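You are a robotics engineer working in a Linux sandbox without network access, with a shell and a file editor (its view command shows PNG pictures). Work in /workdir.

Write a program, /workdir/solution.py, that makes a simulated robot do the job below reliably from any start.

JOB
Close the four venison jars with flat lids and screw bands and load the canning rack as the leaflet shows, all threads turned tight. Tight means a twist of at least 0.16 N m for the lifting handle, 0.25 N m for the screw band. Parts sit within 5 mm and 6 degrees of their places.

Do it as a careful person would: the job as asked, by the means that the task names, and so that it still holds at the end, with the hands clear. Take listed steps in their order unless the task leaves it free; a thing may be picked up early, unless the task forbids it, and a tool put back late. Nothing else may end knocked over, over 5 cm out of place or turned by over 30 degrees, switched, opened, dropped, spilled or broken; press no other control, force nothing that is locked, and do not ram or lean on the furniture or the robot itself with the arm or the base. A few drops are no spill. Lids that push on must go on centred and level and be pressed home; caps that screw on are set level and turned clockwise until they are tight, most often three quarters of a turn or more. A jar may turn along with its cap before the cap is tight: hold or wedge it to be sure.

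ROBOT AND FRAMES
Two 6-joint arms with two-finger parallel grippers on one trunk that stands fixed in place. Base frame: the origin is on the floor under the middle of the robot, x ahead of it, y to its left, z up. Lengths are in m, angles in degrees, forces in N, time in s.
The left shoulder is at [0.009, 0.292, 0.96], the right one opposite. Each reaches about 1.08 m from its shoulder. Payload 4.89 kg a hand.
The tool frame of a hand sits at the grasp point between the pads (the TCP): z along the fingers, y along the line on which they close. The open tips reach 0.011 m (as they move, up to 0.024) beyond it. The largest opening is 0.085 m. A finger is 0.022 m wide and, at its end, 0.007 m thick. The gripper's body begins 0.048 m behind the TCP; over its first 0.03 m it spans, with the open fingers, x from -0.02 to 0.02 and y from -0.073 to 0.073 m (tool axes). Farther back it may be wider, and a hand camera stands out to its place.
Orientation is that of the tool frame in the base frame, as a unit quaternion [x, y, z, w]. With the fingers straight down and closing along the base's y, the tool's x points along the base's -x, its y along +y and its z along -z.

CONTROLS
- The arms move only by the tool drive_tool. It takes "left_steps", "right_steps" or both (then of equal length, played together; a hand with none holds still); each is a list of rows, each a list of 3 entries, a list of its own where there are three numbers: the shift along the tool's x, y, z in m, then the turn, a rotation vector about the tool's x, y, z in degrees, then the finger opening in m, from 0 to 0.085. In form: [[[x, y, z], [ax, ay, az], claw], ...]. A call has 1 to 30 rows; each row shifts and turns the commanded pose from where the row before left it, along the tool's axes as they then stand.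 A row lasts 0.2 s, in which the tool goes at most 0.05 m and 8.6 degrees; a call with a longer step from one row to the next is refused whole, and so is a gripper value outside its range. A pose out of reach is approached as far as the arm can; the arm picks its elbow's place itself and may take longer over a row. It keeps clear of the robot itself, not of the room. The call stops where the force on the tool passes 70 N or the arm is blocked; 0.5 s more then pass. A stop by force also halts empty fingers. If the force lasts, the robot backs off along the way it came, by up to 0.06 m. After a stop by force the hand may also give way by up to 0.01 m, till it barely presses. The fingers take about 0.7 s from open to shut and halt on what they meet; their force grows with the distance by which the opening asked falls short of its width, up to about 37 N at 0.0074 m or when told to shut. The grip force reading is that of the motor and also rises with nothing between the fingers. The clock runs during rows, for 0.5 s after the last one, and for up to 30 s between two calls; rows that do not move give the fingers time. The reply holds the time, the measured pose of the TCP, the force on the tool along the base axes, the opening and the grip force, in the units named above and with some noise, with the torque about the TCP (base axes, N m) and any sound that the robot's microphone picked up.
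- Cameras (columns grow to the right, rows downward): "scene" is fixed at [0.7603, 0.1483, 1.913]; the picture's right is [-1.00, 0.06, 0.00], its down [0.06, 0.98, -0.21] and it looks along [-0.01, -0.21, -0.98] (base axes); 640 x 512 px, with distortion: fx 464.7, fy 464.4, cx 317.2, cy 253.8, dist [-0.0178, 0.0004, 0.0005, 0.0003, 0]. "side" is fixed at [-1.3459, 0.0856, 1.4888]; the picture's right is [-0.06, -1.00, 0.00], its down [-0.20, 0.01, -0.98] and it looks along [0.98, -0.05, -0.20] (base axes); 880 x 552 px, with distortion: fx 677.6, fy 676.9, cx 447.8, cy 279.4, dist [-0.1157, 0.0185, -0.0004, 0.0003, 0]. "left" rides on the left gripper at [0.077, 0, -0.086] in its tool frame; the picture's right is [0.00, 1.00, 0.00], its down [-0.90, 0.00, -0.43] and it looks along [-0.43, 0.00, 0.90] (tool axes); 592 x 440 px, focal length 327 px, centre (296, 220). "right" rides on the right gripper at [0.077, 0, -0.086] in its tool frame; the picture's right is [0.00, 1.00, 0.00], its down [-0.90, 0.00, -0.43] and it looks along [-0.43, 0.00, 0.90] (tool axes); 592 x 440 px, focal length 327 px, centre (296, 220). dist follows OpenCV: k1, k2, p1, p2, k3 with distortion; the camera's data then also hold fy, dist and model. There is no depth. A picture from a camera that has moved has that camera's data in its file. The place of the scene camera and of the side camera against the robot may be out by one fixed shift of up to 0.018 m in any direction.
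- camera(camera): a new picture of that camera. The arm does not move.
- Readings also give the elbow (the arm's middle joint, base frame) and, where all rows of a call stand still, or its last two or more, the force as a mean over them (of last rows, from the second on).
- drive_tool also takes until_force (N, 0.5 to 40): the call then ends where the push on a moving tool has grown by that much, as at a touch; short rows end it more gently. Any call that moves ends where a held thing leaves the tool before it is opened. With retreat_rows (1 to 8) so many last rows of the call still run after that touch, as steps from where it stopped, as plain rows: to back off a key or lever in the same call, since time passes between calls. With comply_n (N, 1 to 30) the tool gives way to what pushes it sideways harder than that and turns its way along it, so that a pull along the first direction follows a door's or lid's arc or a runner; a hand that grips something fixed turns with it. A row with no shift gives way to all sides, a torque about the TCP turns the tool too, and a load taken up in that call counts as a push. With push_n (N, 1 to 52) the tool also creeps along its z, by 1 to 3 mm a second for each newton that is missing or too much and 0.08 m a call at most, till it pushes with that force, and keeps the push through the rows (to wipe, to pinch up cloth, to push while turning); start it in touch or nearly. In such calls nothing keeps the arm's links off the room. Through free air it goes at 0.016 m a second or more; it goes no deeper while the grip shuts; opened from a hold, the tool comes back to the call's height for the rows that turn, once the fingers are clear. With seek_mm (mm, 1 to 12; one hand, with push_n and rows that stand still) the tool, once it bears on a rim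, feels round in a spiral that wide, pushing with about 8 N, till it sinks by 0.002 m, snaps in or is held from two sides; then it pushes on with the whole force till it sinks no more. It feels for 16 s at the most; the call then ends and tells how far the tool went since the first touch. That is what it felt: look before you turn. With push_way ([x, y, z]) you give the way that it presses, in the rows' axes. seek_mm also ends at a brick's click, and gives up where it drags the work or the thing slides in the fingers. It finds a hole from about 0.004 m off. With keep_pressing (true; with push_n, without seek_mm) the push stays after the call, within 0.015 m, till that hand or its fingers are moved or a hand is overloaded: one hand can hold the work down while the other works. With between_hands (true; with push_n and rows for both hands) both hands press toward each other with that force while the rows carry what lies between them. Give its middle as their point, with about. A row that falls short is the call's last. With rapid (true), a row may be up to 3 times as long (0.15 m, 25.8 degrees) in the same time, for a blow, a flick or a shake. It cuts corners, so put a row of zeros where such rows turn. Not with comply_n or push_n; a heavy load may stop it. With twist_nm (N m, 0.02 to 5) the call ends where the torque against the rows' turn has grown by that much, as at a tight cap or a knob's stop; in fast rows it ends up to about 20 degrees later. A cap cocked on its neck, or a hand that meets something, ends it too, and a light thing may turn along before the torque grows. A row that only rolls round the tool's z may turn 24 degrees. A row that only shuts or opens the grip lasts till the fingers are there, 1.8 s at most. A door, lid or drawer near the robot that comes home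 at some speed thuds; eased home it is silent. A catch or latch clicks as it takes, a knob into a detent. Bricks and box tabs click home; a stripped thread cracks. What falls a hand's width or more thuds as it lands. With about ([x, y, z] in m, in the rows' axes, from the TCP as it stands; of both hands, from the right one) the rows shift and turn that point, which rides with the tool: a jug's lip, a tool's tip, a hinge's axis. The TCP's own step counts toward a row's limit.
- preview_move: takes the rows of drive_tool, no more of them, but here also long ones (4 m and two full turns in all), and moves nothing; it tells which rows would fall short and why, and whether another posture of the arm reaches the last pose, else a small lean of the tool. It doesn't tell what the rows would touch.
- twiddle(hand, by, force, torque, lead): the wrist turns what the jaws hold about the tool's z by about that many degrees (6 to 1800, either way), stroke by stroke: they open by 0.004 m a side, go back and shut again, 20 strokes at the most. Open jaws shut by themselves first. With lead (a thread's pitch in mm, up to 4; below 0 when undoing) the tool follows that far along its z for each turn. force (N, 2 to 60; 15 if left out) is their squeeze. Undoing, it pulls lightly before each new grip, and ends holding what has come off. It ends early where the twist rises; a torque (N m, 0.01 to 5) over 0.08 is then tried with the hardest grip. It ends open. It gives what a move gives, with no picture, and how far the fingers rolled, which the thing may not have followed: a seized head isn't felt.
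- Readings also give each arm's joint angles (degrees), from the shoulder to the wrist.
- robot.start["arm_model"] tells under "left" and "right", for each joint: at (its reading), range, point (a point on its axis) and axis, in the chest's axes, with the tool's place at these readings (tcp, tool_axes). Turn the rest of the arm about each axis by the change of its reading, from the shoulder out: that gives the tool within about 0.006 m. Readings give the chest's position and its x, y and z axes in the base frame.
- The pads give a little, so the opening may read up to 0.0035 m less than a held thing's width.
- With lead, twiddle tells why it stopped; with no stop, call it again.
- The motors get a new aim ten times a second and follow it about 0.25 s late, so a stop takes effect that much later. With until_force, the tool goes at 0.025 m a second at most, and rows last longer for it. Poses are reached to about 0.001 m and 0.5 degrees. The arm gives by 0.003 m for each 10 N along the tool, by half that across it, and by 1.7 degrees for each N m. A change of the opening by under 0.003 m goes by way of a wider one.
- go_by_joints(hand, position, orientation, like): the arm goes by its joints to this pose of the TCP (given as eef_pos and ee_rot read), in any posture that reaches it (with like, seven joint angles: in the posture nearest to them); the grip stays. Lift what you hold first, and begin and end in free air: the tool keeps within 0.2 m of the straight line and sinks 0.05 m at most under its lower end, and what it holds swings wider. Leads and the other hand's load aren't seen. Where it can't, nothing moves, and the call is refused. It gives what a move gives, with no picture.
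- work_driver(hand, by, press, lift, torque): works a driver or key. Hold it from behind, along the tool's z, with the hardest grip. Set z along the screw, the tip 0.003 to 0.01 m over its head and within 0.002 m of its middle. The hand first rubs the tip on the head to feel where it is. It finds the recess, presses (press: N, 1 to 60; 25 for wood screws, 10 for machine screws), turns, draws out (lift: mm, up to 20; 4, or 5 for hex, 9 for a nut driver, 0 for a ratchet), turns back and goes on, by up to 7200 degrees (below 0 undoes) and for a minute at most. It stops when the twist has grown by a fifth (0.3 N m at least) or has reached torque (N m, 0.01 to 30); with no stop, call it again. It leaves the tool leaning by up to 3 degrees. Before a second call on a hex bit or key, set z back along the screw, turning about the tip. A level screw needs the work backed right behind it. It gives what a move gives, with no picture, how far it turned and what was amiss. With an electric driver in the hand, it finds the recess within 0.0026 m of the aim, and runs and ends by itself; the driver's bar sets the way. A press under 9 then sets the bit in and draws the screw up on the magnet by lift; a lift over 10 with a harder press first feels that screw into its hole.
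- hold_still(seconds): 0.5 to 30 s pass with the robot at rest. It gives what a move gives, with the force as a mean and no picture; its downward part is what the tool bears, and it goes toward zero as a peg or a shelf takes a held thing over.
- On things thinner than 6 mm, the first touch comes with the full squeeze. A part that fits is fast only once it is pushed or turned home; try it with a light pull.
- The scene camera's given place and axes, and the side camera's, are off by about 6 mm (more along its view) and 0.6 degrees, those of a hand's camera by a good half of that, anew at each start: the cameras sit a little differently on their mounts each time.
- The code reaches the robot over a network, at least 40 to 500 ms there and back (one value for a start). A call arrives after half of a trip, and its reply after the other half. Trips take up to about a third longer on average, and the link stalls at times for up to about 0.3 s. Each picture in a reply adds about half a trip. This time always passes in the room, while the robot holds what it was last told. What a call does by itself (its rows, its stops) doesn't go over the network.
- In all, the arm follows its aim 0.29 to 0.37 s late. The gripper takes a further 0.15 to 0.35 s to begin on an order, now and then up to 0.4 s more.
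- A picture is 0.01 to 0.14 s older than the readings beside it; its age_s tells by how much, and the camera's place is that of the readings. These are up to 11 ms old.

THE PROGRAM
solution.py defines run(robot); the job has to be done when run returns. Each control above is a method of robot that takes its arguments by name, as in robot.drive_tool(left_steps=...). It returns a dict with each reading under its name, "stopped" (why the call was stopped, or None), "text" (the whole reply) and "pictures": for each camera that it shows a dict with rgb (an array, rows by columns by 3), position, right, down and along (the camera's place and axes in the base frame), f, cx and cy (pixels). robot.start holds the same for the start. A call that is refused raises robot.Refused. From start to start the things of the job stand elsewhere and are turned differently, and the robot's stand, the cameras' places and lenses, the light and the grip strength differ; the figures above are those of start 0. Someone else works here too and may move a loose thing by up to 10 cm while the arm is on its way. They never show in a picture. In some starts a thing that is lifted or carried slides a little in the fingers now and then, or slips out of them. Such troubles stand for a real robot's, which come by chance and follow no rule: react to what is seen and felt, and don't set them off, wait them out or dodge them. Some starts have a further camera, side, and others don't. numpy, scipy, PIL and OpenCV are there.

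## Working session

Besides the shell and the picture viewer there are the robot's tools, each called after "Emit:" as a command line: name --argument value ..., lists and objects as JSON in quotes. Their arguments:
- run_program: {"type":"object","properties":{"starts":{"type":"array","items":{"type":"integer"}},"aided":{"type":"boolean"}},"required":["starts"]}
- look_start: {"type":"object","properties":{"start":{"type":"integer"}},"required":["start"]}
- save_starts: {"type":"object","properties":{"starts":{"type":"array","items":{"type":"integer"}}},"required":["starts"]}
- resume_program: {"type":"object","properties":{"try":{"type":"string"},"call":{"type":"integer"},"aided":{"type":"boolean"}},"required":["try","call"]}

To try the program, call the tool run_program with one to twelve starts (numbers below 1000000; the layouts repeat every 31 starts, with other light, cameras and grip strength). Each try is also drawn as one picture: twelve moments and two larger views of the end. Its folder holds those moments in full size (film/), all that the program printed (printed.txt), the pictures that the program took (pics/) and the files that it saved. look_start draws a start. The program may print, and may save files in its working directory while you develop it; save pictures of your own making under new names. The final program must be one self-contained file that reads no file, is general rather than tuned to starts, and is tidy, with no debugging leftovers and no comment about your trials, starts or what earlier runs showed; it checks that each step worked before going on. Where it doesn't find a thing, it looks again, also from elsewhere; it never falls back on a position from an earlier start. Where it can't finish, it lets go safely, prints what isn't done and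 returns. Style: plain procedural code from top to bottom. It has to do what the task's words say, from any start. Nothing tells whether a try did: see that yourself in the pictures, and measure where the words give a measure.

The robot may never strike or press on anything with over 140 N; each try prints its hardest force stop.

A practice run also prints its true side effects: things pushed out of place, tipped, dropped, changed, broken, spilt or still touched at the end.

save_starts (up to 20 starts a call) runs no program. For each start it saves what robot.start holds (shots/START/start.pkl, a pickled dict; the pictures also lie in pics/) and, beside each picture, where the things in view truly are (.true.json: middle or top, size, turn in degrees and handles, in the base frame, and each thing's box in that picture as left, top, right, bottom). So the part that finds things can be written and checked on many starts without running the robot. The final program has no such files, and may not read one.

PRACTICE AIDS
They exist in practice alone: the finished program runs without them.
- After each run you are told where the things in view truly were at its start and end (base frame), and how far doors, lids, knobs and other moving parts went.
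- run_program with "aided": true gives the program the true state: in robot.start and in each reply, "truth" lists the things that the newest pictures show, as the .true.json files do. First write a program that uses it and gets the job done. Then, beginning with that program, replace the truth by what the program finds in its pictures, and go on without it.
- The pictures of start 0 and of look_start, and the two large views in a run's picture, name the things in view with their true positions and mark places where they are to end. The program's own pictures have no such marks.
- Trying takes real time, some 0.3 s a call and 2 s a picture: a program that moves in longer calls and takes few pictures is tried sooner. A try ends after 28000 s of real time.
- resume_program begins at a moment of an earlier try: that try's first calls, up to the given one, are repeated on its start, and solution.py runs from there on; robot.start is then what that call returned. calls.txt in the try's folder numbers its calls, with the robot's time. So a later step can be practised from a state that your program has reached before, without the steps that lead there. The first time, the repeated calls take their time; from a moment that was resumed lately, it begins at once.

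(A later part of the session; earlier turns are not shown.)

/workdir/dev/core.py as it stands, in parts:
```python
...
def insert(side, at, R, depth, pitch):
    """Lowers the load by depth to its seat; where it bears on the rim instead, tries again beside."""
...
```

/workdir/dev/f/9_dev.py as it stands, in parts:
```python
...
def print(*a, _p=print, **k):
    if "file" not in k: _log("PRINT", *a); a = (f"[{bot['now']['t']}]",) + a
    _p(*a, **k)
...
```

View /tmp/a.png

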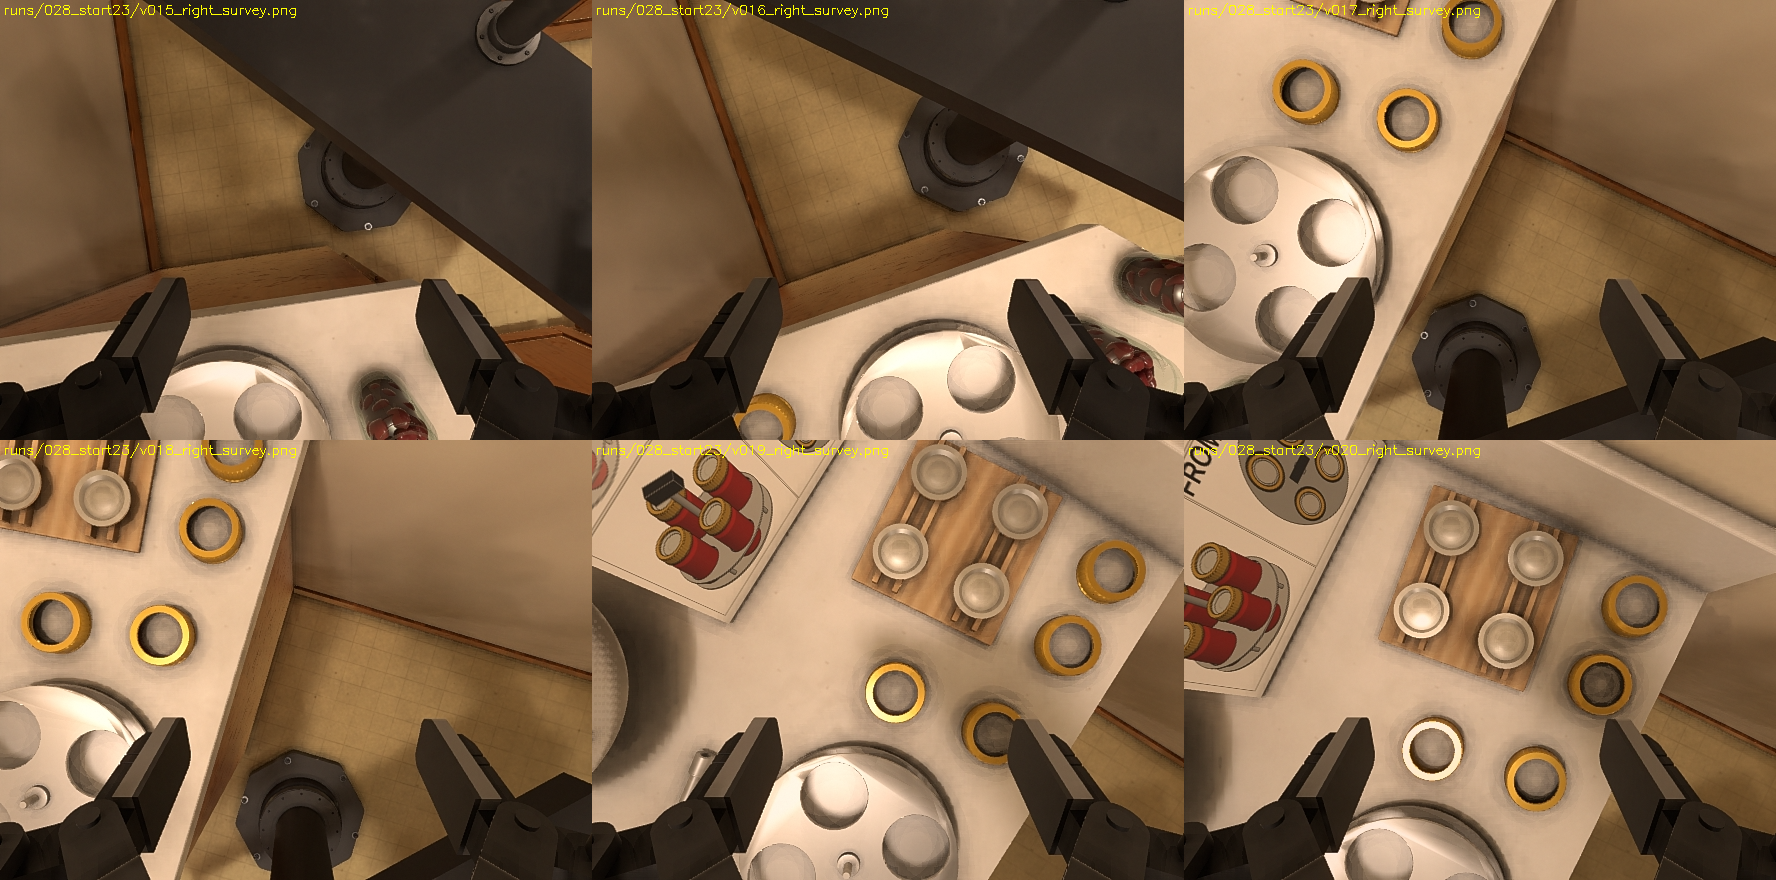

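```bash
cd /workdir; cat > /tmp/t.py <<'E'
import sys; sys.path.insert(0,'/workdir/dev')
from off import *
def cast(rgb):
    px=rgb[::3,::3].reshape(-1,3).astype(float); px=px[px.max(1)<245]; b=px.sum(1); px=px[b>np.percentile(b,60)]
    l=np.log(px); return np.median(l[:,0]-l[:,1]),np.median(l[:,1]-l[:,2]),np.median(px[:,1])
for run in sorted(glob.glob('/workdir/runs/02[4678]_*')):
    o=run[-11:]
    for cam in ('scene','right','left'):
        fs=sorted(glob.glob(run+f'/v*_{cam}_*.png')); c=np.array([cast(cv2.imread(f)[:,:,::-1]) for f in fs[:60:2]])
        o+=f" | {cam[0]} first {c[0,0]:.2f} {c[0,1]:.2f} g{c[0,2]:.0f}"
        if cam!='scene': o+=f" r {np.percentile(c[:,0],10):.2f}..{np.percentile(c[:,0],90):.2f} y {np.percentile(c[:,1],10):.2f}..{np.percentile(c[:,1],90):.2f}"
    print(o)
E
python /tmp/t.py
```

```text
/024_start2 | s first 0.02 0.08 g186 | r first 0.03 0.05 g201 r 0.03..0.04 y 0.05..0.07 | l first 0.05 0.09 g180 r 0.04..0.06 y 0.08..0.12
/024_start3 | s first 0.01 0.09 g155 | r first 0.04 0.09 g176 r 0.04..0.05 y 0.09..0.10 | l first 0.03 0.07 g163 r 0.03..0.05 y 0.06..0.11
/024_start4 | s first 0.05 0.10 g179 | r first 0.02 0.07 g172 r 0.02..0.04 y 0.07..0.10 | l first 0.07 0.10 g146 r 0.06..0.08 y 0.09..0.14
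/024_start6 | s first 0.12 0.14 g159 | r first 0.02 0.07 g173 r 0.02..0.03 y 0.07..0.10 | l first 0.08 0.12 g121 r 0.08..0.10 y 0.11..0.16
/026_start0 | s first 0.05 0.09 g206 | r first 0.06 0.10 g178 r 0.06..0.07 y 0.10..0.12 | l first 0.03 0.10 g196 r 0.02..0.04 y 0.08..0.11
/026_start1 | s first 0.05 0.13 g170 | r first 0.05 0.12 g185 r 0.05..0.07 y 0.12..0.15 | l first 0.13 0.18 g137 r 0.12..0.15 y 0.17..0.22
026_start10 | s first 0.09 0.15 g163 | r first 0.10 0.15 g156 r 0.10..0.11 y 0.15..0.17 | l first 0.06 0.13 g147 r 0.06..0.09 y 0.12..0.20
026_start11 | s first 0.04 0.06 g170 | r first 0.05 0.06 g169 r 0.05..0.06 y 0.06..0.07 | l first 0.04 0.08 g149 r 0.04..0.05 y 0.06..0.11
026_start12 | s first 0.01 0.08 g166 | r first -0.03 0.03 g154 r -0.03..-0.02 y 0.03..0.05 | l first 0.01 0.06 g164 r 0.00..0.01 y 0.04..0.08
026_start13 | s first 0.02 0.03 g162 | r first 0.01 0.03 g153 r 0.01..0.02 y 0.03..0.05 | l first 0.03 0.04 g160 r 0.03..0.04 y 0.03..0.05
026_start14 | s first 0.00 0.09 g175 | r first 0.06 0.11 g165 r 0.05..0.06 y 0.11..0.13 | l first 0.04 0.11 g154 r 0.04..0.05 y 0.10..0.13
026_start15 | s first -0.01 0.03 g177 | r first -0.04 0.02 g181 r -0.04..-0.04 y 0.01..0.02 | l first 0.02 0.05 g155 r 0.02..0.04 y 0.04..0.08
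/026_start5 | s first 0.02 0.09 g213 | r first -0.01 0.06 g156 r -0.01..0.00 y 0.06..0.08 | l first 0.00 0.08 g149 r -0.01..0.02 y 0.07..0.12
/026_start7 | s first 0.04 0.05 g155 | r first 0.01 0.02 g159 r 0.01..0.03 y 0.02..0.04 | l first 0.03 0.05 g143 r 0.02..0.03 y 0.04..0.05
/026_start8 | s first 0.03 0.09 g184 | r first 0.09 0.13 g179 r 0.09..0.11 y 0.13..0.16 | l first 0.04 0.08 g165 r 0.04..0.06 y 0.07..0.12
/026_start9 | s first -0.00 0.04 g193 | r first 0.01 0.06 g168 r 0.01..0.01 y 0.06..0.07 | l first 0.04 0.11 g129 r 0.03..0.05 y 0.10..0.15
027_start16 | s first 0.01 0.06 g186 | r first 0.03 0.08 g196 r 0.03..0.05 y 0.08..0.11 | l first 0.05 0.09 g154 r 0.05..0.06 y 0.08..0.10
027_start17 | s first 0.01 0.09 g192 | r first 0.01 0.10 g215 r 0.01..0.03 y 0.10..0.12 | l first 0.01 0.10 g186 r 0.00..0.02 y 0.09..0.11
027_start18 | s first 0.05 0.08 g188 | r first 0.05 0.09 g169 r 0.05..0.05 y 0.09..0.11 | l first 0.05 0.11 g153 r 0.05..0.06 y 0.10..0.12
027_start19 | s first 0.04 0.06 g128 | r first -0.01 0.03 g184 r -0.01..0.02 y 0.03..0.09 | l first 0.04 0.08 g132 r 0.03..0.04 y 0.06..0.09
027_start20 | s first 0.07 0.11 g191 | r first 0.06 0.10 g214 r 0.06..0.07 y 0.10..0.13 | l first 0.06 0.11 g185 r 0.05..0.06 y 0.09..0.11
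027_start21 | s first 0.08 0.12 g161 | r first 0.04 0.11 g165 r 0.04..0.05 y 0.11..0.13 | l first 0.05 0.12 g160 r 0.05..0.06 y 0.10..0.14
028_start22 | s first 0.07 0.10 g156 | r first 0.06 0.06 g154 r 0.06..0.07 y 0.06..0.09 | l first 0.05 0.08 g137 r 0.05..0.06 y 0.07..0.09
028_start23 | s first 0.06 0.14 g189 | r first 0.18 0.21 g187 r 0.18..0.24 y 0.21..0.37 | l first 0.08 0.15 g175 r 0.07..0.08 y 0.14..0.16
028_start24 | s first 0.08 0.10 g197 | r first 0.07 0.10 g199 r 0.07..0.08 y 0.10..0.11 | l first 0.01 0.06 g157 r 0.01..0.02 y 0.05..0.09
028_start25 | s first 0.05 0.11 g171 | r first 0.06 0.11 g173 r 0.06..0.07 y 0.11..0.12 | l first 0.09 0.14 g161 r 0.08..0.11 y 0.13..0.19
028_start26 | s first -0.01 0.08 g155 | r first -0.05 0.05 g152 r -0.05..-0.04 y 0.05..0.07 | l first 0.01 0.11 g154 r 0.01..0.02 y 0.09..0.14
028_start27 | s first 0.07 0.09 g210 | r first 0.05 0.09 g176 r 0.04..0.05 y 0.09..0.10 | l first 0.02 0.09 g175 r 0.01..0.02 y 0.08..0.10
028_start28 | s first 0.08 0.14 g150 | r first 0.10 0.11 g162 r 0.09..0.11 y 0.11..0.14 | l first 0.04 0.10 g141 r 0.03..0.06 y 0.09..0.18
028_start29 | s first 0.02 0.05 g183 | r first -0.02 0.03 g196 r -0.02..-0.01 y 0.03..0.04 | l first 0.03 0.05 g167 r 0.02..0.04 y 0.04..0.08
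028_start30 | s first 0.04 0.09 g201 | r first 0.08 0.10 g213 r 0.07..0.09 y 0.10..0.12 | l first 0.05 0.10 g163 r 0.04..0.07 y 0.09..0.14
028_start47 | s first 0.07 0.14 g179 | r first 0.06 0.14 g202 r 0.06..0.06 y 0.15..0.17 | l first 0.04 0.14 g176 r 0.04..0.06 y 0.13..0.18
028_start50 | s first 0.06 0.10 g184 | r first 0.05 0.10 g197 r 0.05..0.06 y 0.10..0.11 | l first 0.03 0.07 g158 r 0.03..0.05 y 0.06..0.11
028_start51 | s first -0.04 0.01 g166 | r first 0.02 0.06 g156 r 0.02..0.03 y 0.06..0.07 | l first 0.00 0.06 g160 r -0.01..0.00 y 0.05..0.07
```

```bash
cd /workdir; grep -n "look v0[3-5]\|load \|PRINT\|STEP\|again\|grasp" runs/028_start51/log.txt | sed -n 14,70p | cut -c1-170; echo; grep -n -B14 -A3 "not centred" runs/028_start27/log.txt | cut -c1-190; grep -n "STEP" runs/028_start26/log.txt | tail -4; grep "scan handle" runs/028_start26/log.txt | cut -c1-140
```

```text
68:[301.5 1034] look v032_left_pick
69:[301.5 1034]   again jar -> jar [0.4716 0.2938 0.9597] az -180 tilt 0.0 e 0.50 c 0.84 err [-0.4 -0.2 -0.3] ttilt 0 moved [0.  0.  0.3]
71:[316.2 1057] look v033_left_pick
72:[316.2 1059]   again jar -> jar [0.4716 0.2934 0.96  ] az -180 tilt 0.0 e 0.42 c 0.70 err [-0.4 -0.6  0. ] ttilt 0 moved [-0.  -0.4  0.4]
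74:[325.6 1073] look v034_left_checkrack
75:[325.6 1074]   again rack -> rack [0.5667 0.1155 0.9439] az -180 tilt 0.0 e 0.69 c 1.00 err [-0.3  0.5  5.9] ttilt 0 moved [0.  0.1 0.5]
76:[331.9 1087] look v035_left_insert
77:[331.9 1089]   load jar [0.5623 0.0502 1.0077] az -176 tilt 0.8 e 0.00 c 0.00 err [ 0.3 -0.8 -1.3] ttilt 0 tool [-1.  -0.5 27.3]
79:[343.1 1108] look v036_left_loadjar
80:[343.1 1109]   again jar -> jar [0.5613 0.0506 0.9657] az -180 tilt 0.0 e 0.42 c 0.91 err [ 0.3 -0.4 -0.3] ttilt 0 moved [-0.7 -0.1 -0.5]
81:[343.1 1109] STEP #117 loading a jar 2 [1, 1, 0, 0] loose babababahajalililili
82:[343.1 1109]   grasp jar 0.0 gap 0.785 lean 0 to 0
83:[349.6 1116] look v037_left_pick
84:[349.6 1116]   again jar -> jar [0.5385 0.4758 0.9596] az -180 tilt 0.0 e 0.44 c 0.81 err [-0.5 -0.2 -0.4] ttilt 0 moved [ 1.  -0.9  1.5]
86:[360.9 1129] look v038_left_pick
87:[360.9 1130]   again jar -> jar [0.5384 0.4756 0.9602] az -180 tilt 0.0 e 0.40 c 0.66 err [-0.6 -0.4  0.2] ttilt 0 moved [-0.  -0.3  0.6]
89:[371.2 1147] look v039_left_checkrack
90:[371.2 1147]   again rack -> rack [0.5667 0.1152 0.9441] az -180 tilt 0.0 e 0.70 c 1.00 err [-0.3  0.2  6.1] ttilt 0 moved [ 0.  -0.3  0.2]
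91:[377.5 1161] look v040_left_insert
92:[377.5 1165] PRINT While loading a jar: the jar does not sit right in the fingers.
95:[403.2 1204] look v041_left_survey
96:[404.9 1209] look v042_left_survey
102:[404.9 1235] STEP #149 loading a jar 2 [1, 1, 0, 0] loose babababahajajalililili
103:[404.9 1235]   grasp jar 0.0 gap 0.783 lean 0 to 0
104:[428.7 1259] look v043_left_pick
105:[428.7 1260]   again jar -> jar [0.5377 0.4745 0.9597] az -180 tilt 0.0 e 0.44 c 0.82 err [-0.3 -0.5 -0.3] ttilt 0 moved [ 0.1 -0.4 -0.4]
107:[440.1 1274] look v044_left_pick
108:[440.1 1274]   again jar -> jar [0.5377 0.4743 0.96  ] az -180 tilt 0.0 e 0.41 c 0.64 err [-0.3 -0.7 -0. ] ttilt 0 moved [-0.  -0.2  0.3]
110:[450.4 1295] look v045_left_checkrack
111:[450.4 1296]   again rack -> rack [0.5668 0.1153 0.9441] az -180 tilt 0.0 e 0.69 c 1.00 err [-0.2  0.3  6.1] ttilt 0 moved [0.1 0.  0.1]
112:[456.7 1306] look v046_left_insert
113:[456.7 1309] PRINT While loading a jar: the jar does not sit right in the fingers.
116:[481.9 1347] look v047_left_survey
117:[483.6 1350] look v048_left_survey
121:[483.6 1372] STEP #181 loading a jar 2 [1, 1, 0, 0] loose babababahajajalililili
122:[483.6 1372]   grasp jar 0.0 gap 0.785 lean 0 to 0
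123:[506.1 1384] look v049_left_pick
124:[506.1 1384]   again jar -> jar [0.5358 0.4747 0.9599] az -180 tilt 0.0 e 0.44 c 0.82 err [-0.2 -0.3 -0.1] ttilt 0 moved [ 0.1 -0.1  0.1]
126:[519.8 1393] look v050_left_pick
127:[519.8 1394]   again jar -> jar [0.536  0.4744 0.9601] az -180 tilt 0.0 e 0.41 c 0.59 err [-0.  -0.6  0.1] ttilt 0 moved [ 0.1 -0.4  0.2]
129:[530.0 1405] look v051_left_checkrack
130:[530.0 1405]   again rack -> rack [0.5666 0.1153 0.9439] az -180 tilt 0.0 e 0.70 c 1.00 err [-0.4  0.3  5.9] ttilt 0 moved [-0.3  0.  -0.1]
131:[536.2 1414] look v052_left_insert
132:[536.2 1416] PRINT While loading a jar: the jar does not sit right in the fingers.
135:[560.5 1438] look v053_left_survey
136:[562.2 1439] look v054_left_survey
142:[562.2 1462] STEP #215 loading a jar 2 [1, 1, 0, 0] loose babababahajajalililili
143:[562.2 1462]   grasp jar 0.0 gap 0.784 lean 0 to 0
144:[586.5 1475] look v055_left_pick
145:[586.5 1475]   again jar -> jar [0.5358 0.473  0.9597] az -180 tilt 0.0 e 0.44 c 0.81 err [-0.2 -0.  -0.3] ttilt 0 moved [ 0.  -0.3 -0.4]
147:[598.8 1484] look v056_left_pick
148:[598.8 1484]   again jar -> jar [0.5361 0.4728 0.9599] az -180 tilt 0.0 e 0.40 c 0.59 err [ 0.1 -0.2 -0.1] ttilt 0 moved [ 0.2 -0.2  0.2]
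150:[609.0 1494] look v057_left_checkrack
151:[609.0 1495]   again rack -> rack [0.5667 0.1156 0.9439] az -180 tilt 0.0 e 0.69 c 1.00 err [-0.3  0.6  5.9] ttilt 0 moved [0.1 0.3 0. ]
152:[615.4 1502] look v058_left_insert
153:[615.4 1504]   load jar [0.5705 0.1772 1.0041] az 129 tilt 0.4 e 0.00 c 0.00 err [ 0.5 -0.8  0.1] ttilt 0 tool [-0.3 -0.5 31. ]
155:[629.8 1518] look v059_left_loadjar

225-[1050.2 1935] look v077_right_pick
226-[1050.2 1935]   again band -> band [ 0.7727 -0.1454  0.9196] az -180 tilt 0.0 e 0.56 c 1.00 err [ 0.7 -0.4 -2.4] ttilt 0 moved [1.  0.2 0.2]
227-[1058.5]   #410 touch<pick right {'until_force': 6} [0.7714, -0.1443, 0.9374] F [0.3, 0.0, 0.1] M [0.02, -0.01, 0.01] w 0.0758 
228-[1060.0 1941] look v078_right_pick
229-[1060.0 1941]   again band -> band [ 0.7723 -0.1452  0.9204] az -180 tilt 0.0 e 0.60 c 0.91 err [ 0.3 -0.2 -1.6] ttilt 0 moved [-0.4  0.2  0.8]
230-[1063.5 1943]   grip 0.0 0.0621 42.7
231-[1074.0 1953] look v079_right_cover
232-[1074.0 1954]   load band [0.5626 0.1621 1.0561] az 94 tilt 0.3 e 0.00 c 0.00 err [0.6 0.1 0.1] ttilt 0 tool [-5.7  0.  13.7]
233-[1074.0 1955]   again lid -> lid [0.6216 0.1641 1.0129] az -180 tilt 0.0 e 0.70 c 1.00 err [0.6 0.1 1.9] ttilt 0 moved [-0.1  0.   1.6]
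234-[1082.9 1962] look v080_right_insert
235-[1082.9 1964]   load band [0.6218 0.1642 1.0437] az 59 tilt 0.2 e 0.00 c 0.00 err [ 0.8  0.2 -0.3] ttilt 1 tool [-5.7 -0.  13.8]
236-[1092.4]   #428 touch<insert right {'until_force': 3} [0.6213, 0.1641, 1.0286] F [0.1, -0.2, 0.1] M [0.09, -0.03, -0.02] w 0.0621 row 10 (right hand): the force on the tool changed by as
237-[1096.2 1979] look v081_right_cover
238-[1096.2 1979]   again band -> None 
239:[1096.2 1979] PRINT While screwing a band on: the band is not centred on its jar.
240-[1113.2 1989] look v082_left_survey
241-[1115.8 1991] look v083_left_survey
242-[1115.8 1996]   scan lid [0.5569 0.0987 1.0119] az -118 tilt 0.9 e 0.76 c 1.00 err [ 0.9 -0.3  0.9] ttilt 0
--
261-[1182.5 2045] look v087_right_pick
262-[1182.5 2045]   again band -> band [0.6213 0.1641 1.0119] az -180 tilt 0.0 e 0.44 c 0.69 err [ 0.3  0.1 -2.1] ttilt 0 moved [-0.1  0.3  0.1]
263-[1190.9]   #456 touch<pick right {'until_force': 6} [0.6196, 0.1645, 1.0297] F [-0.2, -0.7, 0.3] M [0.0, -0.01, -0.02] w 0.0764 
264-[1192.4 2050] look v088_right_pick
265-[1192.4 2051]   again band -> band [0.6213 0.1636 1.0127] az -180 tilt 0.0 e 0.55 c 0.80 err [ 0.3 -0.4 -1.3] ttilt 0 moved [ 0.1 -0.4  0.8]
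266-[1195.9 2052]   grip 0.0 0.0616 42.6
267-[1203.8 2059] look v089_right_cover
268-[1203.8 2060]   load band [0.5618 0.1616 1.0546] az 25 tilt 0.4 e 0.00 c 0.00 err [-0.2 -0.4 -0.4] ttilt 0 tool [-6.   0.  14.4]
269-[1203.8 2060]   again lid -> lid [0.6224 0.1632 1.0125] az -180 tilt 0.0 e 0.71 c 1.00 err [0.4 0.2 1.5] ttilt 0 moved [ 0.7 -0.8  1.1]
270-[1213.0 2066] look v090_right_insert
271-[1213.0 2067]   load band [0.6235 0.1641 1.0441] az 8 tilt 0.9 e 0.00 c 0.00 err [0.5 0.1 0.1] ttilt 0 tool [-5.8 -0.  14.4]
272-[1219.2]   #471 touch<insert right {'until_force': 3} [0.621, 0.1629, 1.0292] F [-0.5, 1.3, 0.3] M [0.12, -0.05, -0.04] w 0.0616 row 10 (right hand): the force on the tool changed by as 
273-[1222.6 2073] look v091_right_cover
274-[1222.6 2073]   again band -> None 
275:[1222.6 2073] PRINT While screwing a band on: the band is not centred on its jar.
276-[1239.8 2080] look v092_left_survey
277-[1242.5 2082] look v093_left_survey
278-[1242.5 2088]   scan lid [0.5567 0.0984 1.0114] az -124 tilt 1.4 e 0.76 c 1.00 err [ 0.7 -0.6  0.4] ttilt 0
314:[1445.7 2157] STEP #616 tightening a band 2 [4, 4, 3, 3] loose bo
325:[1513.0 2202] STEP #646 tightening a band 3 [4, 4, 4, 3] loose bo
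335:[1574.2 2251] STEP #672 fitting the handle None [4, 4, 4, 4] loose bo
357:[1675.0 2332] STEP #707 fitting the handle None [4, 4, 4, 4] loose bo
[1594.6 2283]   scan handle [0.7135 0.205  0.9208] az -47 tilt 89.2 e 0.57 c 1.00 err [-2.5 -2.  -2.2] ttilt 90
```

```bash
cd /workdir; ls; ls dev dev/f dev/g runs; wc -l dev/f/*; cat dev/build.sh; cat dev/f/1_head.py
```

```text
__pycache__
dev
pics
runs
shots
solution.py
start0
dev:
a.png
b.png
build.sh
coll.py
core.py
data.py
ed.py
f
f_027
g
geo.py
kin.py
lib0.py
lib1.py
m0.png
m1.png
m2.png
m3.png
mkr.py
mkx.sh
mm.py
montage.py
off.py
p
q
summ.py
t1.py
t2.py
t3.py
t4.py
t5.py
t6.py
t7.py
t8.py

dev/f:
1_head.py
2_vision.py
3_find.py
4_work.py
9_dev.py
x_drop.py

dev/g:
cand.py
ins.py
marg.py
t1.py
t2.py
t3.py
t4.py
tw.py
x_tight.py

runs:
003_start0
004_start0
005_start0
006_start0
007_start0
008_start0
009_start0
010_start0
011_start0
012_start0
013_start0
014_start0
015_start0
016_start0
017_start0
018_start0
019_start2
020_start10
020_start3
020_start4
020_start5
020_start6
020_start7
020_start8
020_start9
021_start8
022_start8
023_start2
024_start2
024_start3
024_start4
024_start6
025_start6
026_start0
026_start1
026_start10
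026_start11
026_start12
026_start13
026_start14
026_start15
026_start5
026_start7
026_start8
026_start9
027_start16
027_start17
027_start18
027_start19
027_start20
027_start21
028_start22
028_start23
028_start24
028_start25
028_start26
028_start27
028_start28
028_start29
028_start30
028_start47
028_start50
028_start51
  239 dev/f/1_head.py
  262 dev/f/2_vision.py
  219 dev/f/3_find.py
  430 dev/f/4_work.py
   58 dev/f/9_dev.py
   21 dev/f/x_drop.py
 1229 total
cd /workdir/dev/f; cat 1_head.py 2_vision.py 3_find.py 4_work.py > ../core.py
if [ "$1" = final ]; then cp ../core.py /workdir/solution.py; else cat ../core.py 9_dev.py $1 > /workdir/solution.py; fi
python -m py_compile /workdir/solution.py; wc -l ../core.py
"""Loads the canning rack: four jars, a flat lid and a screw band on each, then the lifting handle.

Things are found by fitting their outlines to the edges in the cameras' pictures. The left hand
moves the jars and the handle, the right hand the lids and the bands. Lengths are in m, angles in
degrees; a height counts from the counter.
"""
import cv2
import numpy as np
from scipy.spatial.transform import Rotation

SIDES = ("left", "right")
UP = np.array([0.0, 0.0, 1.0])
OPEN, SHUT = 0.085, 0.0

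# A hand's camera in the tool frame: its place, and its right, down and along as columns.
EYE = np.array([0.077, 0.0, -0.086])
LENS = np.array([[0, 1, 0], [-0.9026, 0, -0.4305], [-0.4305, 0, 0.9026]]).T
LENS_TILT = 25.5

# Each thing as a solid round its own z: places along z from its origin, and the radius at each.
SOLID = {"jar": ((-0.046, 0.046), (0.030, 0.030)),
         "lid": ((-0.0025, 0.0025), (0.027, 0.027)),
         "band": ((-0.008, 0.008), (0.031, 0.031)),
         "handle": ((-0.060, 0.039, 0.040, 0.060), (0.009, 0.009, 0.028, 0.028)),
         "rack": ((-0.030, 0.0, 0.001, 0.019), (0.104, 0.104, 0.010, 0.010)),
         "bowl": ((-0.125, -0.100, -0.070, 0.0), (0.060, 0.095, 0.112, 0.130))}
LOOSE = ("jar", "lid", "band", "handle", "bowl")
WORKTOP = 0.914
PLATE = 0.030

# The height of a thing's middle once it is set in its place.
SEAT = {"jar": 0.052, "lid": 0.0975, "band": 0.0995, "handle": 0.099}
BAND_HOME = 0.094

bot = {}


class Trouble(Exception):
    """A step did not work out."""


# ---------------------------------------------------------------- geometry

def unit(v):
    return np.asarray(v, float) / max(np.linalg.norm(v), 1e-9)


def heading(angle):
    return np.array([np.cos(np.radians(angle)), np.sin(np.radians(angle)), 0.0])


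def azimuth(v):
    return np.degrees(np.arctan2(v[1], v[0]))


def wrap(angle, period=360.0):
    return (angle + period / 2) % period - period / 2


def turned(vector):
    return Rotation.from_rotvec(vector, degrees=True).as_matrix()


def swing(a, b):
    """The shortest turn from direction a to direction b, as a rotation vector."""
    return unit(np.cross(a, b)) * np.degrees(np.arccos(np.clip(a @ b, -1, 1)))


def apart(a, b):
    return np.linalg.norm((a - b)[:2])


def above(p, height):
    return np.array([p[0], p[1], bot["counter"] + height])


def attitude(yaw, lean=0.0, toward=0.0):
    """A hand with its camera on the side opposite to yaw and its fingers leaning from straight down."""
    return turned(lean * heading(toward - 90)) @ turned(yaw * UP) @ np.diag([-1.0, 1.0, -1.0])


def lying(yaw):
    """The axes of a thing that lies with its foot toward yaw."""
    return np.array([heading(yaw - 90), UP, -heading(yaw)]).T


def tip_reach(claw):
    return np.interp(claw, [0.018, 0.044, 0.054, 0.062, 0.072, 0.085], [0.0241, 0.0218, 0.0202, 0.0183, 0.0156, 0.0108])


def hand_boxes(claw):
    """The corners of boxes round the fingers and their links, then the body and camera, in the tool frame."""
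    gap, tip = claw / 2, tip_reach(claw)
    boxes = [((-0.011, 0.011), (gap, gap + 0.007), (tip - 0.040, tip)),
             ((-0.011, 0.011), (gap, gap + 0.014), (tip - 0.050, tip - 0.007)),
             ((-0.020, 0.020), (gap - 0.005, gap + 0.034), (-0.070, tip - 0.041)),
             ((-0.020, 0.020), (0.0, 0.073), (-0.100, -0.048)),
             ((-0.036, 0.036), (0.0, 0.036), (-0.240, -0.100)),
             ((-0.055, 0.099), (0.0, 0.017), (-0.116, -0.084))]
    return np.array([[[x, sign * y, z] for x in xs for y in ys for z in zs] for xs, ys, zs in boxes for sign in (1, -1)])


# ---------------------------------------------------------------- moving

def pose(side):
    now = bot["now"]
    return np.array(now[side + "_eef_pos"]), Rotation.from_quat(now[side + "_ee_rot"]).as_matrix()


def width(side):
    return bot["now"][side + "_grip_width"]


def twist(side):
    return bot["now"][side + "_moment"][2]


def arm_heading(side, p):
    """The yaw at which a hand that points down at p has its last joint in the middle of its range."""
    v = p - bot["shoulder"][side]
    offset = np.degrees(np.arcsin(min(0.133 / np.hypot(v[0], v[1]), 1)))
    return azimuth(v) + (offset if side == "left" else -offset)


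def lean_and_yaw(side, p, R):
    """An orientation as a lean (two numbers) and a yaw that lies within the last joint's range."""
    lean, middle = swing(-UP, R[:, 2]), arm_heading(side, p - 0.24 * R[:, 2])
    return np.r_[lean[:2], middle + wrap(azimuth(-(turned(-lean) @ R)[:, 0]) - middle)]


def wall_gap(side, p, R):
    """How far the forearm's end stays short of the last lids and bands, behind which the wall begins."""
    wrist, (way, limit) = p - 0.24 * R[:, 2], bot["wall"]
    across = heading(arm_heading(side, wrist) - 90)
    return limit - (wrist - 0.1 * unit(np.cross(across, R[:, 2])) + (0.127 if side == "right" else -0.127) * across) @ way


def reachable(side, p, R):
    wrist = p - 0.24 * R[:, 2]
    yaw = lean_and_yaw(side, p, R)[2] - arm_heading(side, wrist)
    in_range = 0.3 < apart(wrist, bot["shoulder"][side]) < 0.88 and abs(yaw) < 166
    return in_range and wrist[0] > 0.24 and wall_gap(side, p, R) > 0.025


def row(side, shift=(0, 0, 0), turn=(0, 0, 0)):
    return [[float(v) for v in shift], [float(v) for v in turn], float(bot["claw"][side])]


def drive(side, rows, **options):
    """Plays rows; gives the reason if they were stopped."""
    for first in range(0, len(rows), 30):
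        bot["now"] = bot["robot"].drive_tool(**{side + "_steps": rows[first:first + 30]}, **options)
        if bot["held"][side] and width(side) < 0.006:
            kind, bot["held"][side] = bot["held"][side]["kind"], None
            bot["last seen"] = pose(side)[0]
            raise Trouble(f"the {kind} slipped out of the fingers")
        if bot["now"]["stopped"]:
            break
    return bot["now"]["stopped"]


def move(side, p, R=None, step=0.03, **options):
    """A straight move through free air."""
    for _ in range(3):
        here, axes = pose(side)
        start, end = lean_and_yaw(side, here, axes), lean_and_yaw(side, p, axes if R is None else R)
        turn = np.linalg.norm((end - start)[:2]) + abs(end[2] - start[2])
        count = int(max(np.linalg.norm(p - here) / step, turn / 8.4)) + 1
        rows = []
        for between in np.linspace(start, end, count + 1)[1:]:
            then = turned([between[0], between[1], 0]) @ attitude(between[2])
            rows.append(row(side, (p - here) @ axes / count, Rotation.from_matrix(axes.T @ then).as_rotvec(degrees=True)))
            axes = then
        stopped = drive(side, rows + [row(side)], **options)
        if not stopped:
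            return
        if "left the tool" not in stopped:
            break
    raise Trouble(f"the {side} arm met something on its way")


def settle(side, p, R):
    """Moves to a pose and corrects what is left."""
    for _ in range(4):
        move(side, p, R)
        if np.linalg.norm(pose(side)[0] - p) < 0.0005:
            break
    if np.linalg.norm(pose(side)[0] - p) > 0.003:
        raise Trouble(f"the {side} arm falls short of its aim")


def safe_height(side):
    """The z at which a hand and its load pass over all that stands on the counter."""
    load = bot["held"][side]
    hangs = np.linalg.norm(load["at"]) + SOLID[load["kind"]][0][-1] + 0.005 if load else 0.0
    return bot["counter"] + 0.12 + max(hangs, 0.045)


def rise(side):
    here = pose(side)[0]
    if here[2] < safe_height(side) - 0.005:
        move(side, np.r_[here[:2], safe_height(side)])


def home(side):
    return above((0.36, 0.42 if side == "left" else -0.34), 0.3)


def park(side):
    if np.linalg.norm(pose(side)[0] - home(side)) > 0.02:
        rise(side)
        move(side, home(side), attitude(arm_heading(side, home(side))))


def travel(side, p, R):
    """Goes up, across and down, with the other arm out of the way."""
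    park("right" if side == "left" else "left")
    rise(side)
    move(side, np.r_[p[:2], max(p[2], safe_height(side))], R)
    if p[2] < safe_height(side) - 0.002:
        move(side, p, R, step=0.005, until_force=12)


def grip(side, claw):
    bot["claw"][side] = claw
    drive(side, [row(side)])


def touch(side, shift, force=3.0, step=0.002):
    """Moves till the hand feels something; tells whether it did."""
    count = int(np.linalg.norm(shift) / step) + 1
    return bool(drive(side, [row(side, shift @ pose(side)[1] / count)] * count, until_force=force))


def roll(side, angle, step, **options):
    """Turns a hand about its fingers' direction; positive is clockwise, seen from behind."""
    count = int(np.ceil(abs(angle) / step))
    return drive(side, [row(side, turn=(0, 0, angle / count))] * count, **options)
```

```bash
cd /workdir; cat dev/f/2_vision.py
```

```text
# ---------------------------------------------------------------- pictures

def look(camera):
    """A new picture with its camera's geometry and a mask of what the fingers leave free."""
    picture = bot["robot"].camera(camera=camera)["pictures"][camera]
    light = cv2.GaussianBlur(np.log(np.asarray(picture["rgb"], np.float32) + 25), (0, 0), 0.6)
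    view = {"light": light, "median": float(np.median(light)), "free": np.ones(light.shape[:2], np.float32),
            "eye": np.array(picture["position"]),
            "axes": np.array([picture["right"], picture["down"], picture["along"]]).T,
            "f": np.array([picture["f"], picture.get("fy", picture["f"])]),
            "middle": np.array([picture["cx"], picture["cy"]]),
            "barrel": picture["dist"][0] if "dist" in picture else 0.0}
    if camera not in SIDES:
        return view
    p, R = pose(camera)[0], view["axes"] @ LENS.T
    view = remount({**view, "eye": p + R @ EYE}, bot["mount"][camera])
    return masked(view, p + hand_boxes(width(camera))[:8] @ R.T)


def peer(side, target, distance, R=None):
    """Looks at a point with a hand's camera, from above unless the hand's attitude is given."""
    if R is None:
        away = apart(target, bot["shoulder"][side])
        toward = arm_heading(side, target) + (-30 if away > 0.47 else 180)
        R = attitude(toward + 180, LENS_TILT + np.interp(away, [0.83, 0.93], [0, 15]), toward)
    travel(side, target - R @ (distance * LENS[:, 2] + EYE + [0.025, 0, 0]), R)
    return look(side)


def masked(view, bodies):
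    """The view without what these convex bodies (sets of points) hide."""
    hidden = np.zeros(view["free"].shape, np.uint8)
    for body in bodies:
        body = body[(body - view["eye"]) @ view["axes"][:, 2] > 0.01]
        if len(body):
            cv2.fillConvexPoly(hidden, cv2.convexHull(project(view, body).astype(np.int32)), 1)
    return {**view, "free": view["free"] * (1 - cv2.dilate(hidden, np.ones((7, 7), np.uint8)))}


def remount(view, mount):
    return {**view, "eye": view["eye"] + view["axes"] @ mount[:3], "axes": view["axes"] @ turned(mount[3:])}


def project(view, points):
    local = (points - view["eye"]) @ view["axes"]
    flat = local[..., :2] / np.maximum(local[..., 2:], 1e-3)
    bulge = 1 + view["barrel"] * np.minimum((flat ** 2).sum(-1, keepdims=True), 2)
    return view["middle"] + view["f"] * flat * bulge


def sample(image, pixels):
    pixels = np.clip(pixels, -9, 9999).astype(np.float32)
    return cv2.remap(image, pixels[..., 0], pixels[..., 1], cv2.INTER_LINEAR)


def colour_match(kind, view, pixels):
    """How well these pixels have the colour of this kind of thing, from 0 to 1."""
    light = sample(view["light"], pixels)
    red, yellow = light[..., 0] - light[..., 1], light[..., 1] - light[..., 2]
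    dark = view["median"] - light.mean(-1)
    grey = np.minimum((0.19 - red) / 0.06, (0.30 - yellow) / 0.08)
    glare = light.max(-1) > np.log(260)
    match = {"jar": np.minimum((red - 0.09) / 0.12, (0.24 - yellow) / 0.08),
             "band": np.maximum((yellow - 0.35) / 0.2, 0.4 * glare),
             "handle": np.minimum(grey, (dark - 0.25) / 0.2)}.get(kind, grey)
    return np.clip(match, 0, 1)


# ---------------------------------------------------------------- models of the things

def thing(kind, at, axes=np.eye(3)):
    """A thing's pose: its middle, and its axes with z pointing to its top."""
    return {"kind": kind, "at": np.array(at, float), "axes": axes}


def ring(radius, z, count=48):
    """A circle as short strokes, each a pair of points."""
    angle = (np.arange(count)[:, None] + [-0.05, 0.05]) * 2 * np.pi / count
    return np.stack([radius * np.cos(angle), radius * np.sin(angle), z + 0 * angle], -1)


def tube(radius, low, high, eye, count=48, faces=True):
    """The edges of a cylinder round z that show from the eye; without faces, only its contour."""
    away = max(np.hypot(eye[0], eye[1]), 1e-6)
    strokes = []
    for z, face_shows in ((low, eye[2] < low), (high, eye[2] > high)):
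        edge = ring(radius, z, count)
        near = edge[:, 0, :2] @ eye[:2] > radius ** 2
        strokes.append(edge[(near | face_shows) if faces else (near != face_shows)])
    if away > 1.2 * radius:
        steps = int((high - low) / 0.003 * away / np.linalg.norm(eye)) + 1
        z = low + (high - low) * (np.arange(steps)[:, None, None] + [[0.45], [0.55]]) / steps
        spread = np.degrees(np.arccos(radius / away))
        strokes += [radius * heading(azimuth(eye) + turn) + z * UP for turn in (spread, -spread)]
    return np.concatenate(strokes)


def block(half, rounding, eye):
    """The contour of a box with rounded edges, as seen from the eye."""
    core, strokes = np.array(half) - rounding, []
    for along, first, second in (np.roll(np.eye(3), k, 0) for k in range(3)):
        for a, b in ((first, second), (first, -second), (-first, second), (-first, -second)):
            corner = core * (a + b)
            if ((eye - corner) @ a) * ((eye - corner) @ b) < 0:
                out = unit(np.cross(along, eye - corner))
                steps = np.arange(-core @ along + 0.001, core @ along, 0.002)[:, None, None] + [[-1e-4], [1e-4]]
                strokes.append(corner + rounding * out * np.sign(out @ (a + b)) + steps * along)
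    return np.concatenate(strokes)


def outline(kind, eye):
    """The edges that a thing shows to the eye, both in the thing's own frame."""
    if kind == "rack":
        strokes = [ring(0.104, 0, 96), ring(0.0104, 0.006, 32), ring(0.0028, 0.019, 20)]
        for hole, stage in zip(bot["holes"], bot["stage"]):
            band = hole + (BAND_HOME - PLATE) * UP
            if stage == 0:
                strokes.append(ring(0.032, 0) + hole)
            elif stage > 2:
                strokes.append(outline("band", eye - band) + band)
    elif kind == "jar":
        strokes = [tube(0.0235, -0.0385, 0.0205, eye), tube(0.030, -0.043, 0.024, eye, faces=False),
                   ring(0.023, 0.046), ring(0.0257, 0.046)]
    elif kind == "lid":
        strokes = [ring(0.0271, 0.002), ring(0.022, 0.0025), ring(0.0189, -0.0005)]
    elif kind == "band":
        strokes = [ring(0.0226, 0.0065), ring(0.0293, 0.0075), tube(0.031, -0.008, 0.005, eye, faces=False)]
    elif kind == "handle":
        strokes = [tube(0.0089, -0.060, -0.040, eye, 24), tube(0.006, -0.036, 0.038, eye, 0),
                   block((0.0276, 0.0087, 0.0096), 0.004, eye - 0.05 * UP) + 0.05 * UP]
    else:
        strokes = [ring(0.128, 0, 120)]
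    return np.concatenate(strokes)


def patches(kind):
    """Points of a thing, in its own frame, at which its colour shows."""
    if kind == "jar":
        return np.concatenate([ring(r, z, 12)[:, 0] for r, z in ((0.008, 0.02), (0.017, 0.02), (0.012, -0.005))])
    if kind == "handle":
        return np.array([[x, 0, z] for x in np.linspace(-0.023, 0.023, 9) for z in (0.046, 0.054)])
    return ring(*{"band": (0.026, 0.007), "lid": (0.0245, 0), "rack": (0.022, 0), "bowl": (0.11, 0)}[kind])[:, 0]


def body(part):
    """Points on a thing's surface, in the base frame."""
    return part["at"] + np.concatenate([ring(r, z, 16)[:, 0] for z, r in zip(*SOLID[part["kind"]])]) @ part["axes"].T


def room(points, parts):
    """How near the points come to any of these things."""
    gaps = [1.0]
    for part in parts:
        (x, y, z), (levels, radii) = ((points - part["at"]) @ part["axes"]).T, SOLID[part["kind"]]
        gaps.append(np.max([np.hypot(x, y) - np.interp(z, levels, radii), z - levels[-1], levels[0] - z], 0).min())
    return min(gaps)


# ---------------------------------------------------------------- finding and measuring

def find_edges(view, strokes, reach):
    """For each stroke (in pixels): the likeliest edge across it, its normal, its weight, and whether it shows."""
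    middle, along = strokes.mean(1), strokes[:, 1] - strokes[:, 0]
    along = along / np.maximum(np.linalg.norm(along, axis=1, keepdims=True), 1e-9)
    normal = along[:, ::-1] * [1, -1]
    offset = np.arange(-2.5 * reach - 2, 2.5 * reach + 2.1, 0.5)
    pixels = middle[:, None] + offset[:, None] * normal[:, None]
    light = sum(sample(view["light"], pixels + k * along[:, None]) for k in (-2, -1, 0, 1, 2)) / 5
    free = sample(view["free"], pixels) > 0.99
    step = np.linalg.norm(light[:, 2:] - light[:, :-2], axis=2) * (free[:, 2:] & free[:, :-2])
    before, here, after = step[:, :-2], step[:, 1:-1], step[:, 2:]
    peak = (here >= before) & (here > after) & (before > 0) & (after > 0)
    place = peak * (offset[2:-2] + 0.25 * (after - before) / np.maximum(2 * here - before - after, 1e-6))
    strength = here ** 2 / (here ** 2 + (0.5 * step.max(1, keepdims=True)) ** 2 + 0.025 ** 2)
    weight = peak * strength * np.exp(-0.5 * (place / reach) ** 2)
    best = np.arange(len(weight)), weight.argmax(1)
    shows = sample(view["free"], middle[:, None])[:, 0] > 0.99
    return middle + place[best][:, None] * normal, normal, weight[best] * shows, shows


def fit(guess, views, leeway, frame=np.eye(3), reaches=(5, 4, 3, 2, 1.5, 1, 1)):
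    """Moves a thing till its outline lies on the edges in the views.

    leeway: how far it may shift and turn along the frame's axes; six more let the camera's mount change too.
    The result also holds how well the edges and the colour agree.
    """
    def moved(u):
        x = np.r_[u * leeway, np.zeros(6)]
        return {**guess, "at": guess["at"] + frame @ x[:3], "axes": turned(frame @ x[3:6]) @ guess["axes"],
                "mount": x[6:12]}

    def drawn(u, shapes):
        part = moved(u)
        return [project(remount(view, part["mount"]), part["at"] + shape @ part["axes"].T)
                for view, shape in zip(views, shapes)]

    u = np.zeros(len(leeway))
    for reach in reaches:
        part = moved(u)
        shapes = [outline(part["kind"], (view["eye"] - part["at"]) @ part["axes"]) for view in views]
        edges = [find_edges(view, strokes, reach) for view, strokes in zip(views, drawn(u, shapes))]
        at, normal, weight, shows = map(np.concatenate, zip(*edges))
        misses = np.array([((np.concatenate(drawn(u + step, shapes)).mean(1) - at) * normal).sum(1)
                           for step in np.vstack([0 * u, 0.01 * np.eye(len(u))])])
        slope, change = (misses[1:] - misses[0]) / 0.01, 0 * u
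        for _ in range(5):
            trusted = slope * weight / (1 + ((misses[0] + change @ slope) / (0.5 * reach)) ** 2)
            change = -np.linalg.solve(trusted @ slope.T + 2 * np.eye(len(u)), trusted @ misses[0] + 2 * u)
        u = u + change
    spots = list(zip(views, drawn(u, [patches(guess["kind"])[None]] * len(views))))
    colour = np.concatenate([colour_match(guess["kind"], view, pixels) for view, pixels in spots], 1)
    free = np.concatenate([sample(view["free"], pixels) for view, pixels in spots], 1)
    return {**moved(u), "edges": weight.sum() / max(shows.sum(), 0.5 * len(shows)),
            "colour": (colour * free).sum() / max(free.sum(), 0.5 * free.size)}


def measure(guess, views, leeway, frame=np.eye(3)):
    """Like fit, but begun from several poses round the guess, since neighbouring edges look alike."""
    best = fit(guess, views, leeway, frame)
    for around in (guess, best):
        for step in np.diag(leeway)[np.array(leeway) > 0]:
            for x in (0.4 * step, -0.4 * step):
                start = thing(guess["kind"], around["at"] + frame @ x[:3], turned(frame @ x[3:]) @ around["axes"])
                best = max(best, fit(start, views, leeway, frame, (3, 2, 1.5, 1, 1)), key=lambda part: part["edges"])
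    return best


def seek(view, kind, attitudes, centre, half, count=1, grain=0.002):
    """Slides a thing's plan over a square round centre; gives its likeliest poses there."""
    plane = np.median((patches(kind) @ attitudes[0].T)[:, 2])
    plans = [outline(kind, 9 * axes[2]) @ axes.T for axes in attitudes]
    plans = [plan[np.abs(plan[:, 0, 2] - plane) < 0.022] for plan in plans]
    size = int(max(np.abs(plan[..., :2]).max() for plan in plans) / grain) + 2
    steps = grain * np.arange(-int(half / grain) - size, int(half / grain) + size + 1)
    grid = centre + np.stack(np.meshgrid(steps, steps, [0.0], indexing="ij"), -1)[:, :, 0]
    pixels = project(view, grid + plane * UP)
    free = cv2.erode((sample(view["free"], pixels) > 0.99).astype(np.float32), np.ones((5, 5)))
    blur = max(0.6 * grain * view["f"][0] / np.linalg.norm(centre - view["eye"]), 0.3)
    light = sample(cv2.GaussianBlur(view["light"], (0, 0), blur), pixels)
    gx, gy = cv2.Sobel(light, -1, 0, 1) / 8, cv2.Sobel(light, -1, 1, 0) / 8
    scale = free / ((gx ** 2 + gy ** 2).sum(2) + 0.015 ** 2)
    cosines, sines = (cv2.GaussianBlur(f.sum(2) * scale, (0, 0), 0.7) for f in (gx ** 2 - gy ** 2, 2 * gx * gy))
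    colour = colour_match(kind, view, pixels).astype(np.float32) * free

    def gather(field, points, values=1.0):
        stencil = np.zeros((2 * size + 1,) * 2, np.float32)
        np.add.at(stencil, tuple(np.round(points[:, :2] / grain).astype(int).T + size), values)
        return cv2.matchTemplate(field, stencil, cv2.TM_CCORR) / len(points)

    scores = []
    for axes, plan in zip(attitudes, plans):
        points, angle = plan.mean(1), 2 * np.radians(azimuth((plan[:, 1] - plan[:, 0]).T))
        edges = -gather(cosines, points, np.cos(angle)) - gather(sines, points, np.sin(angle))
        scores.append(edges / np.maximum(gather(free, points), 0.7) * gather(colour, patches(kind) @ axes.T))
    score, best, grid = np.max(scores, 0), np.argmax(scores, 0), grid[size:-size, size:-size]
    found = []
    while len(found) < count and score.max() > 0.1:
        cell = np.unravel_index(score.argmax(), score.shape)
        found.append({**thing(kind, grid[cell], attitudes[best[cell]]), "score": score[cell]})
        score[np.linalg.norm(grid - grid[cell], axis=2) < 0.04] = 0
    return found
```

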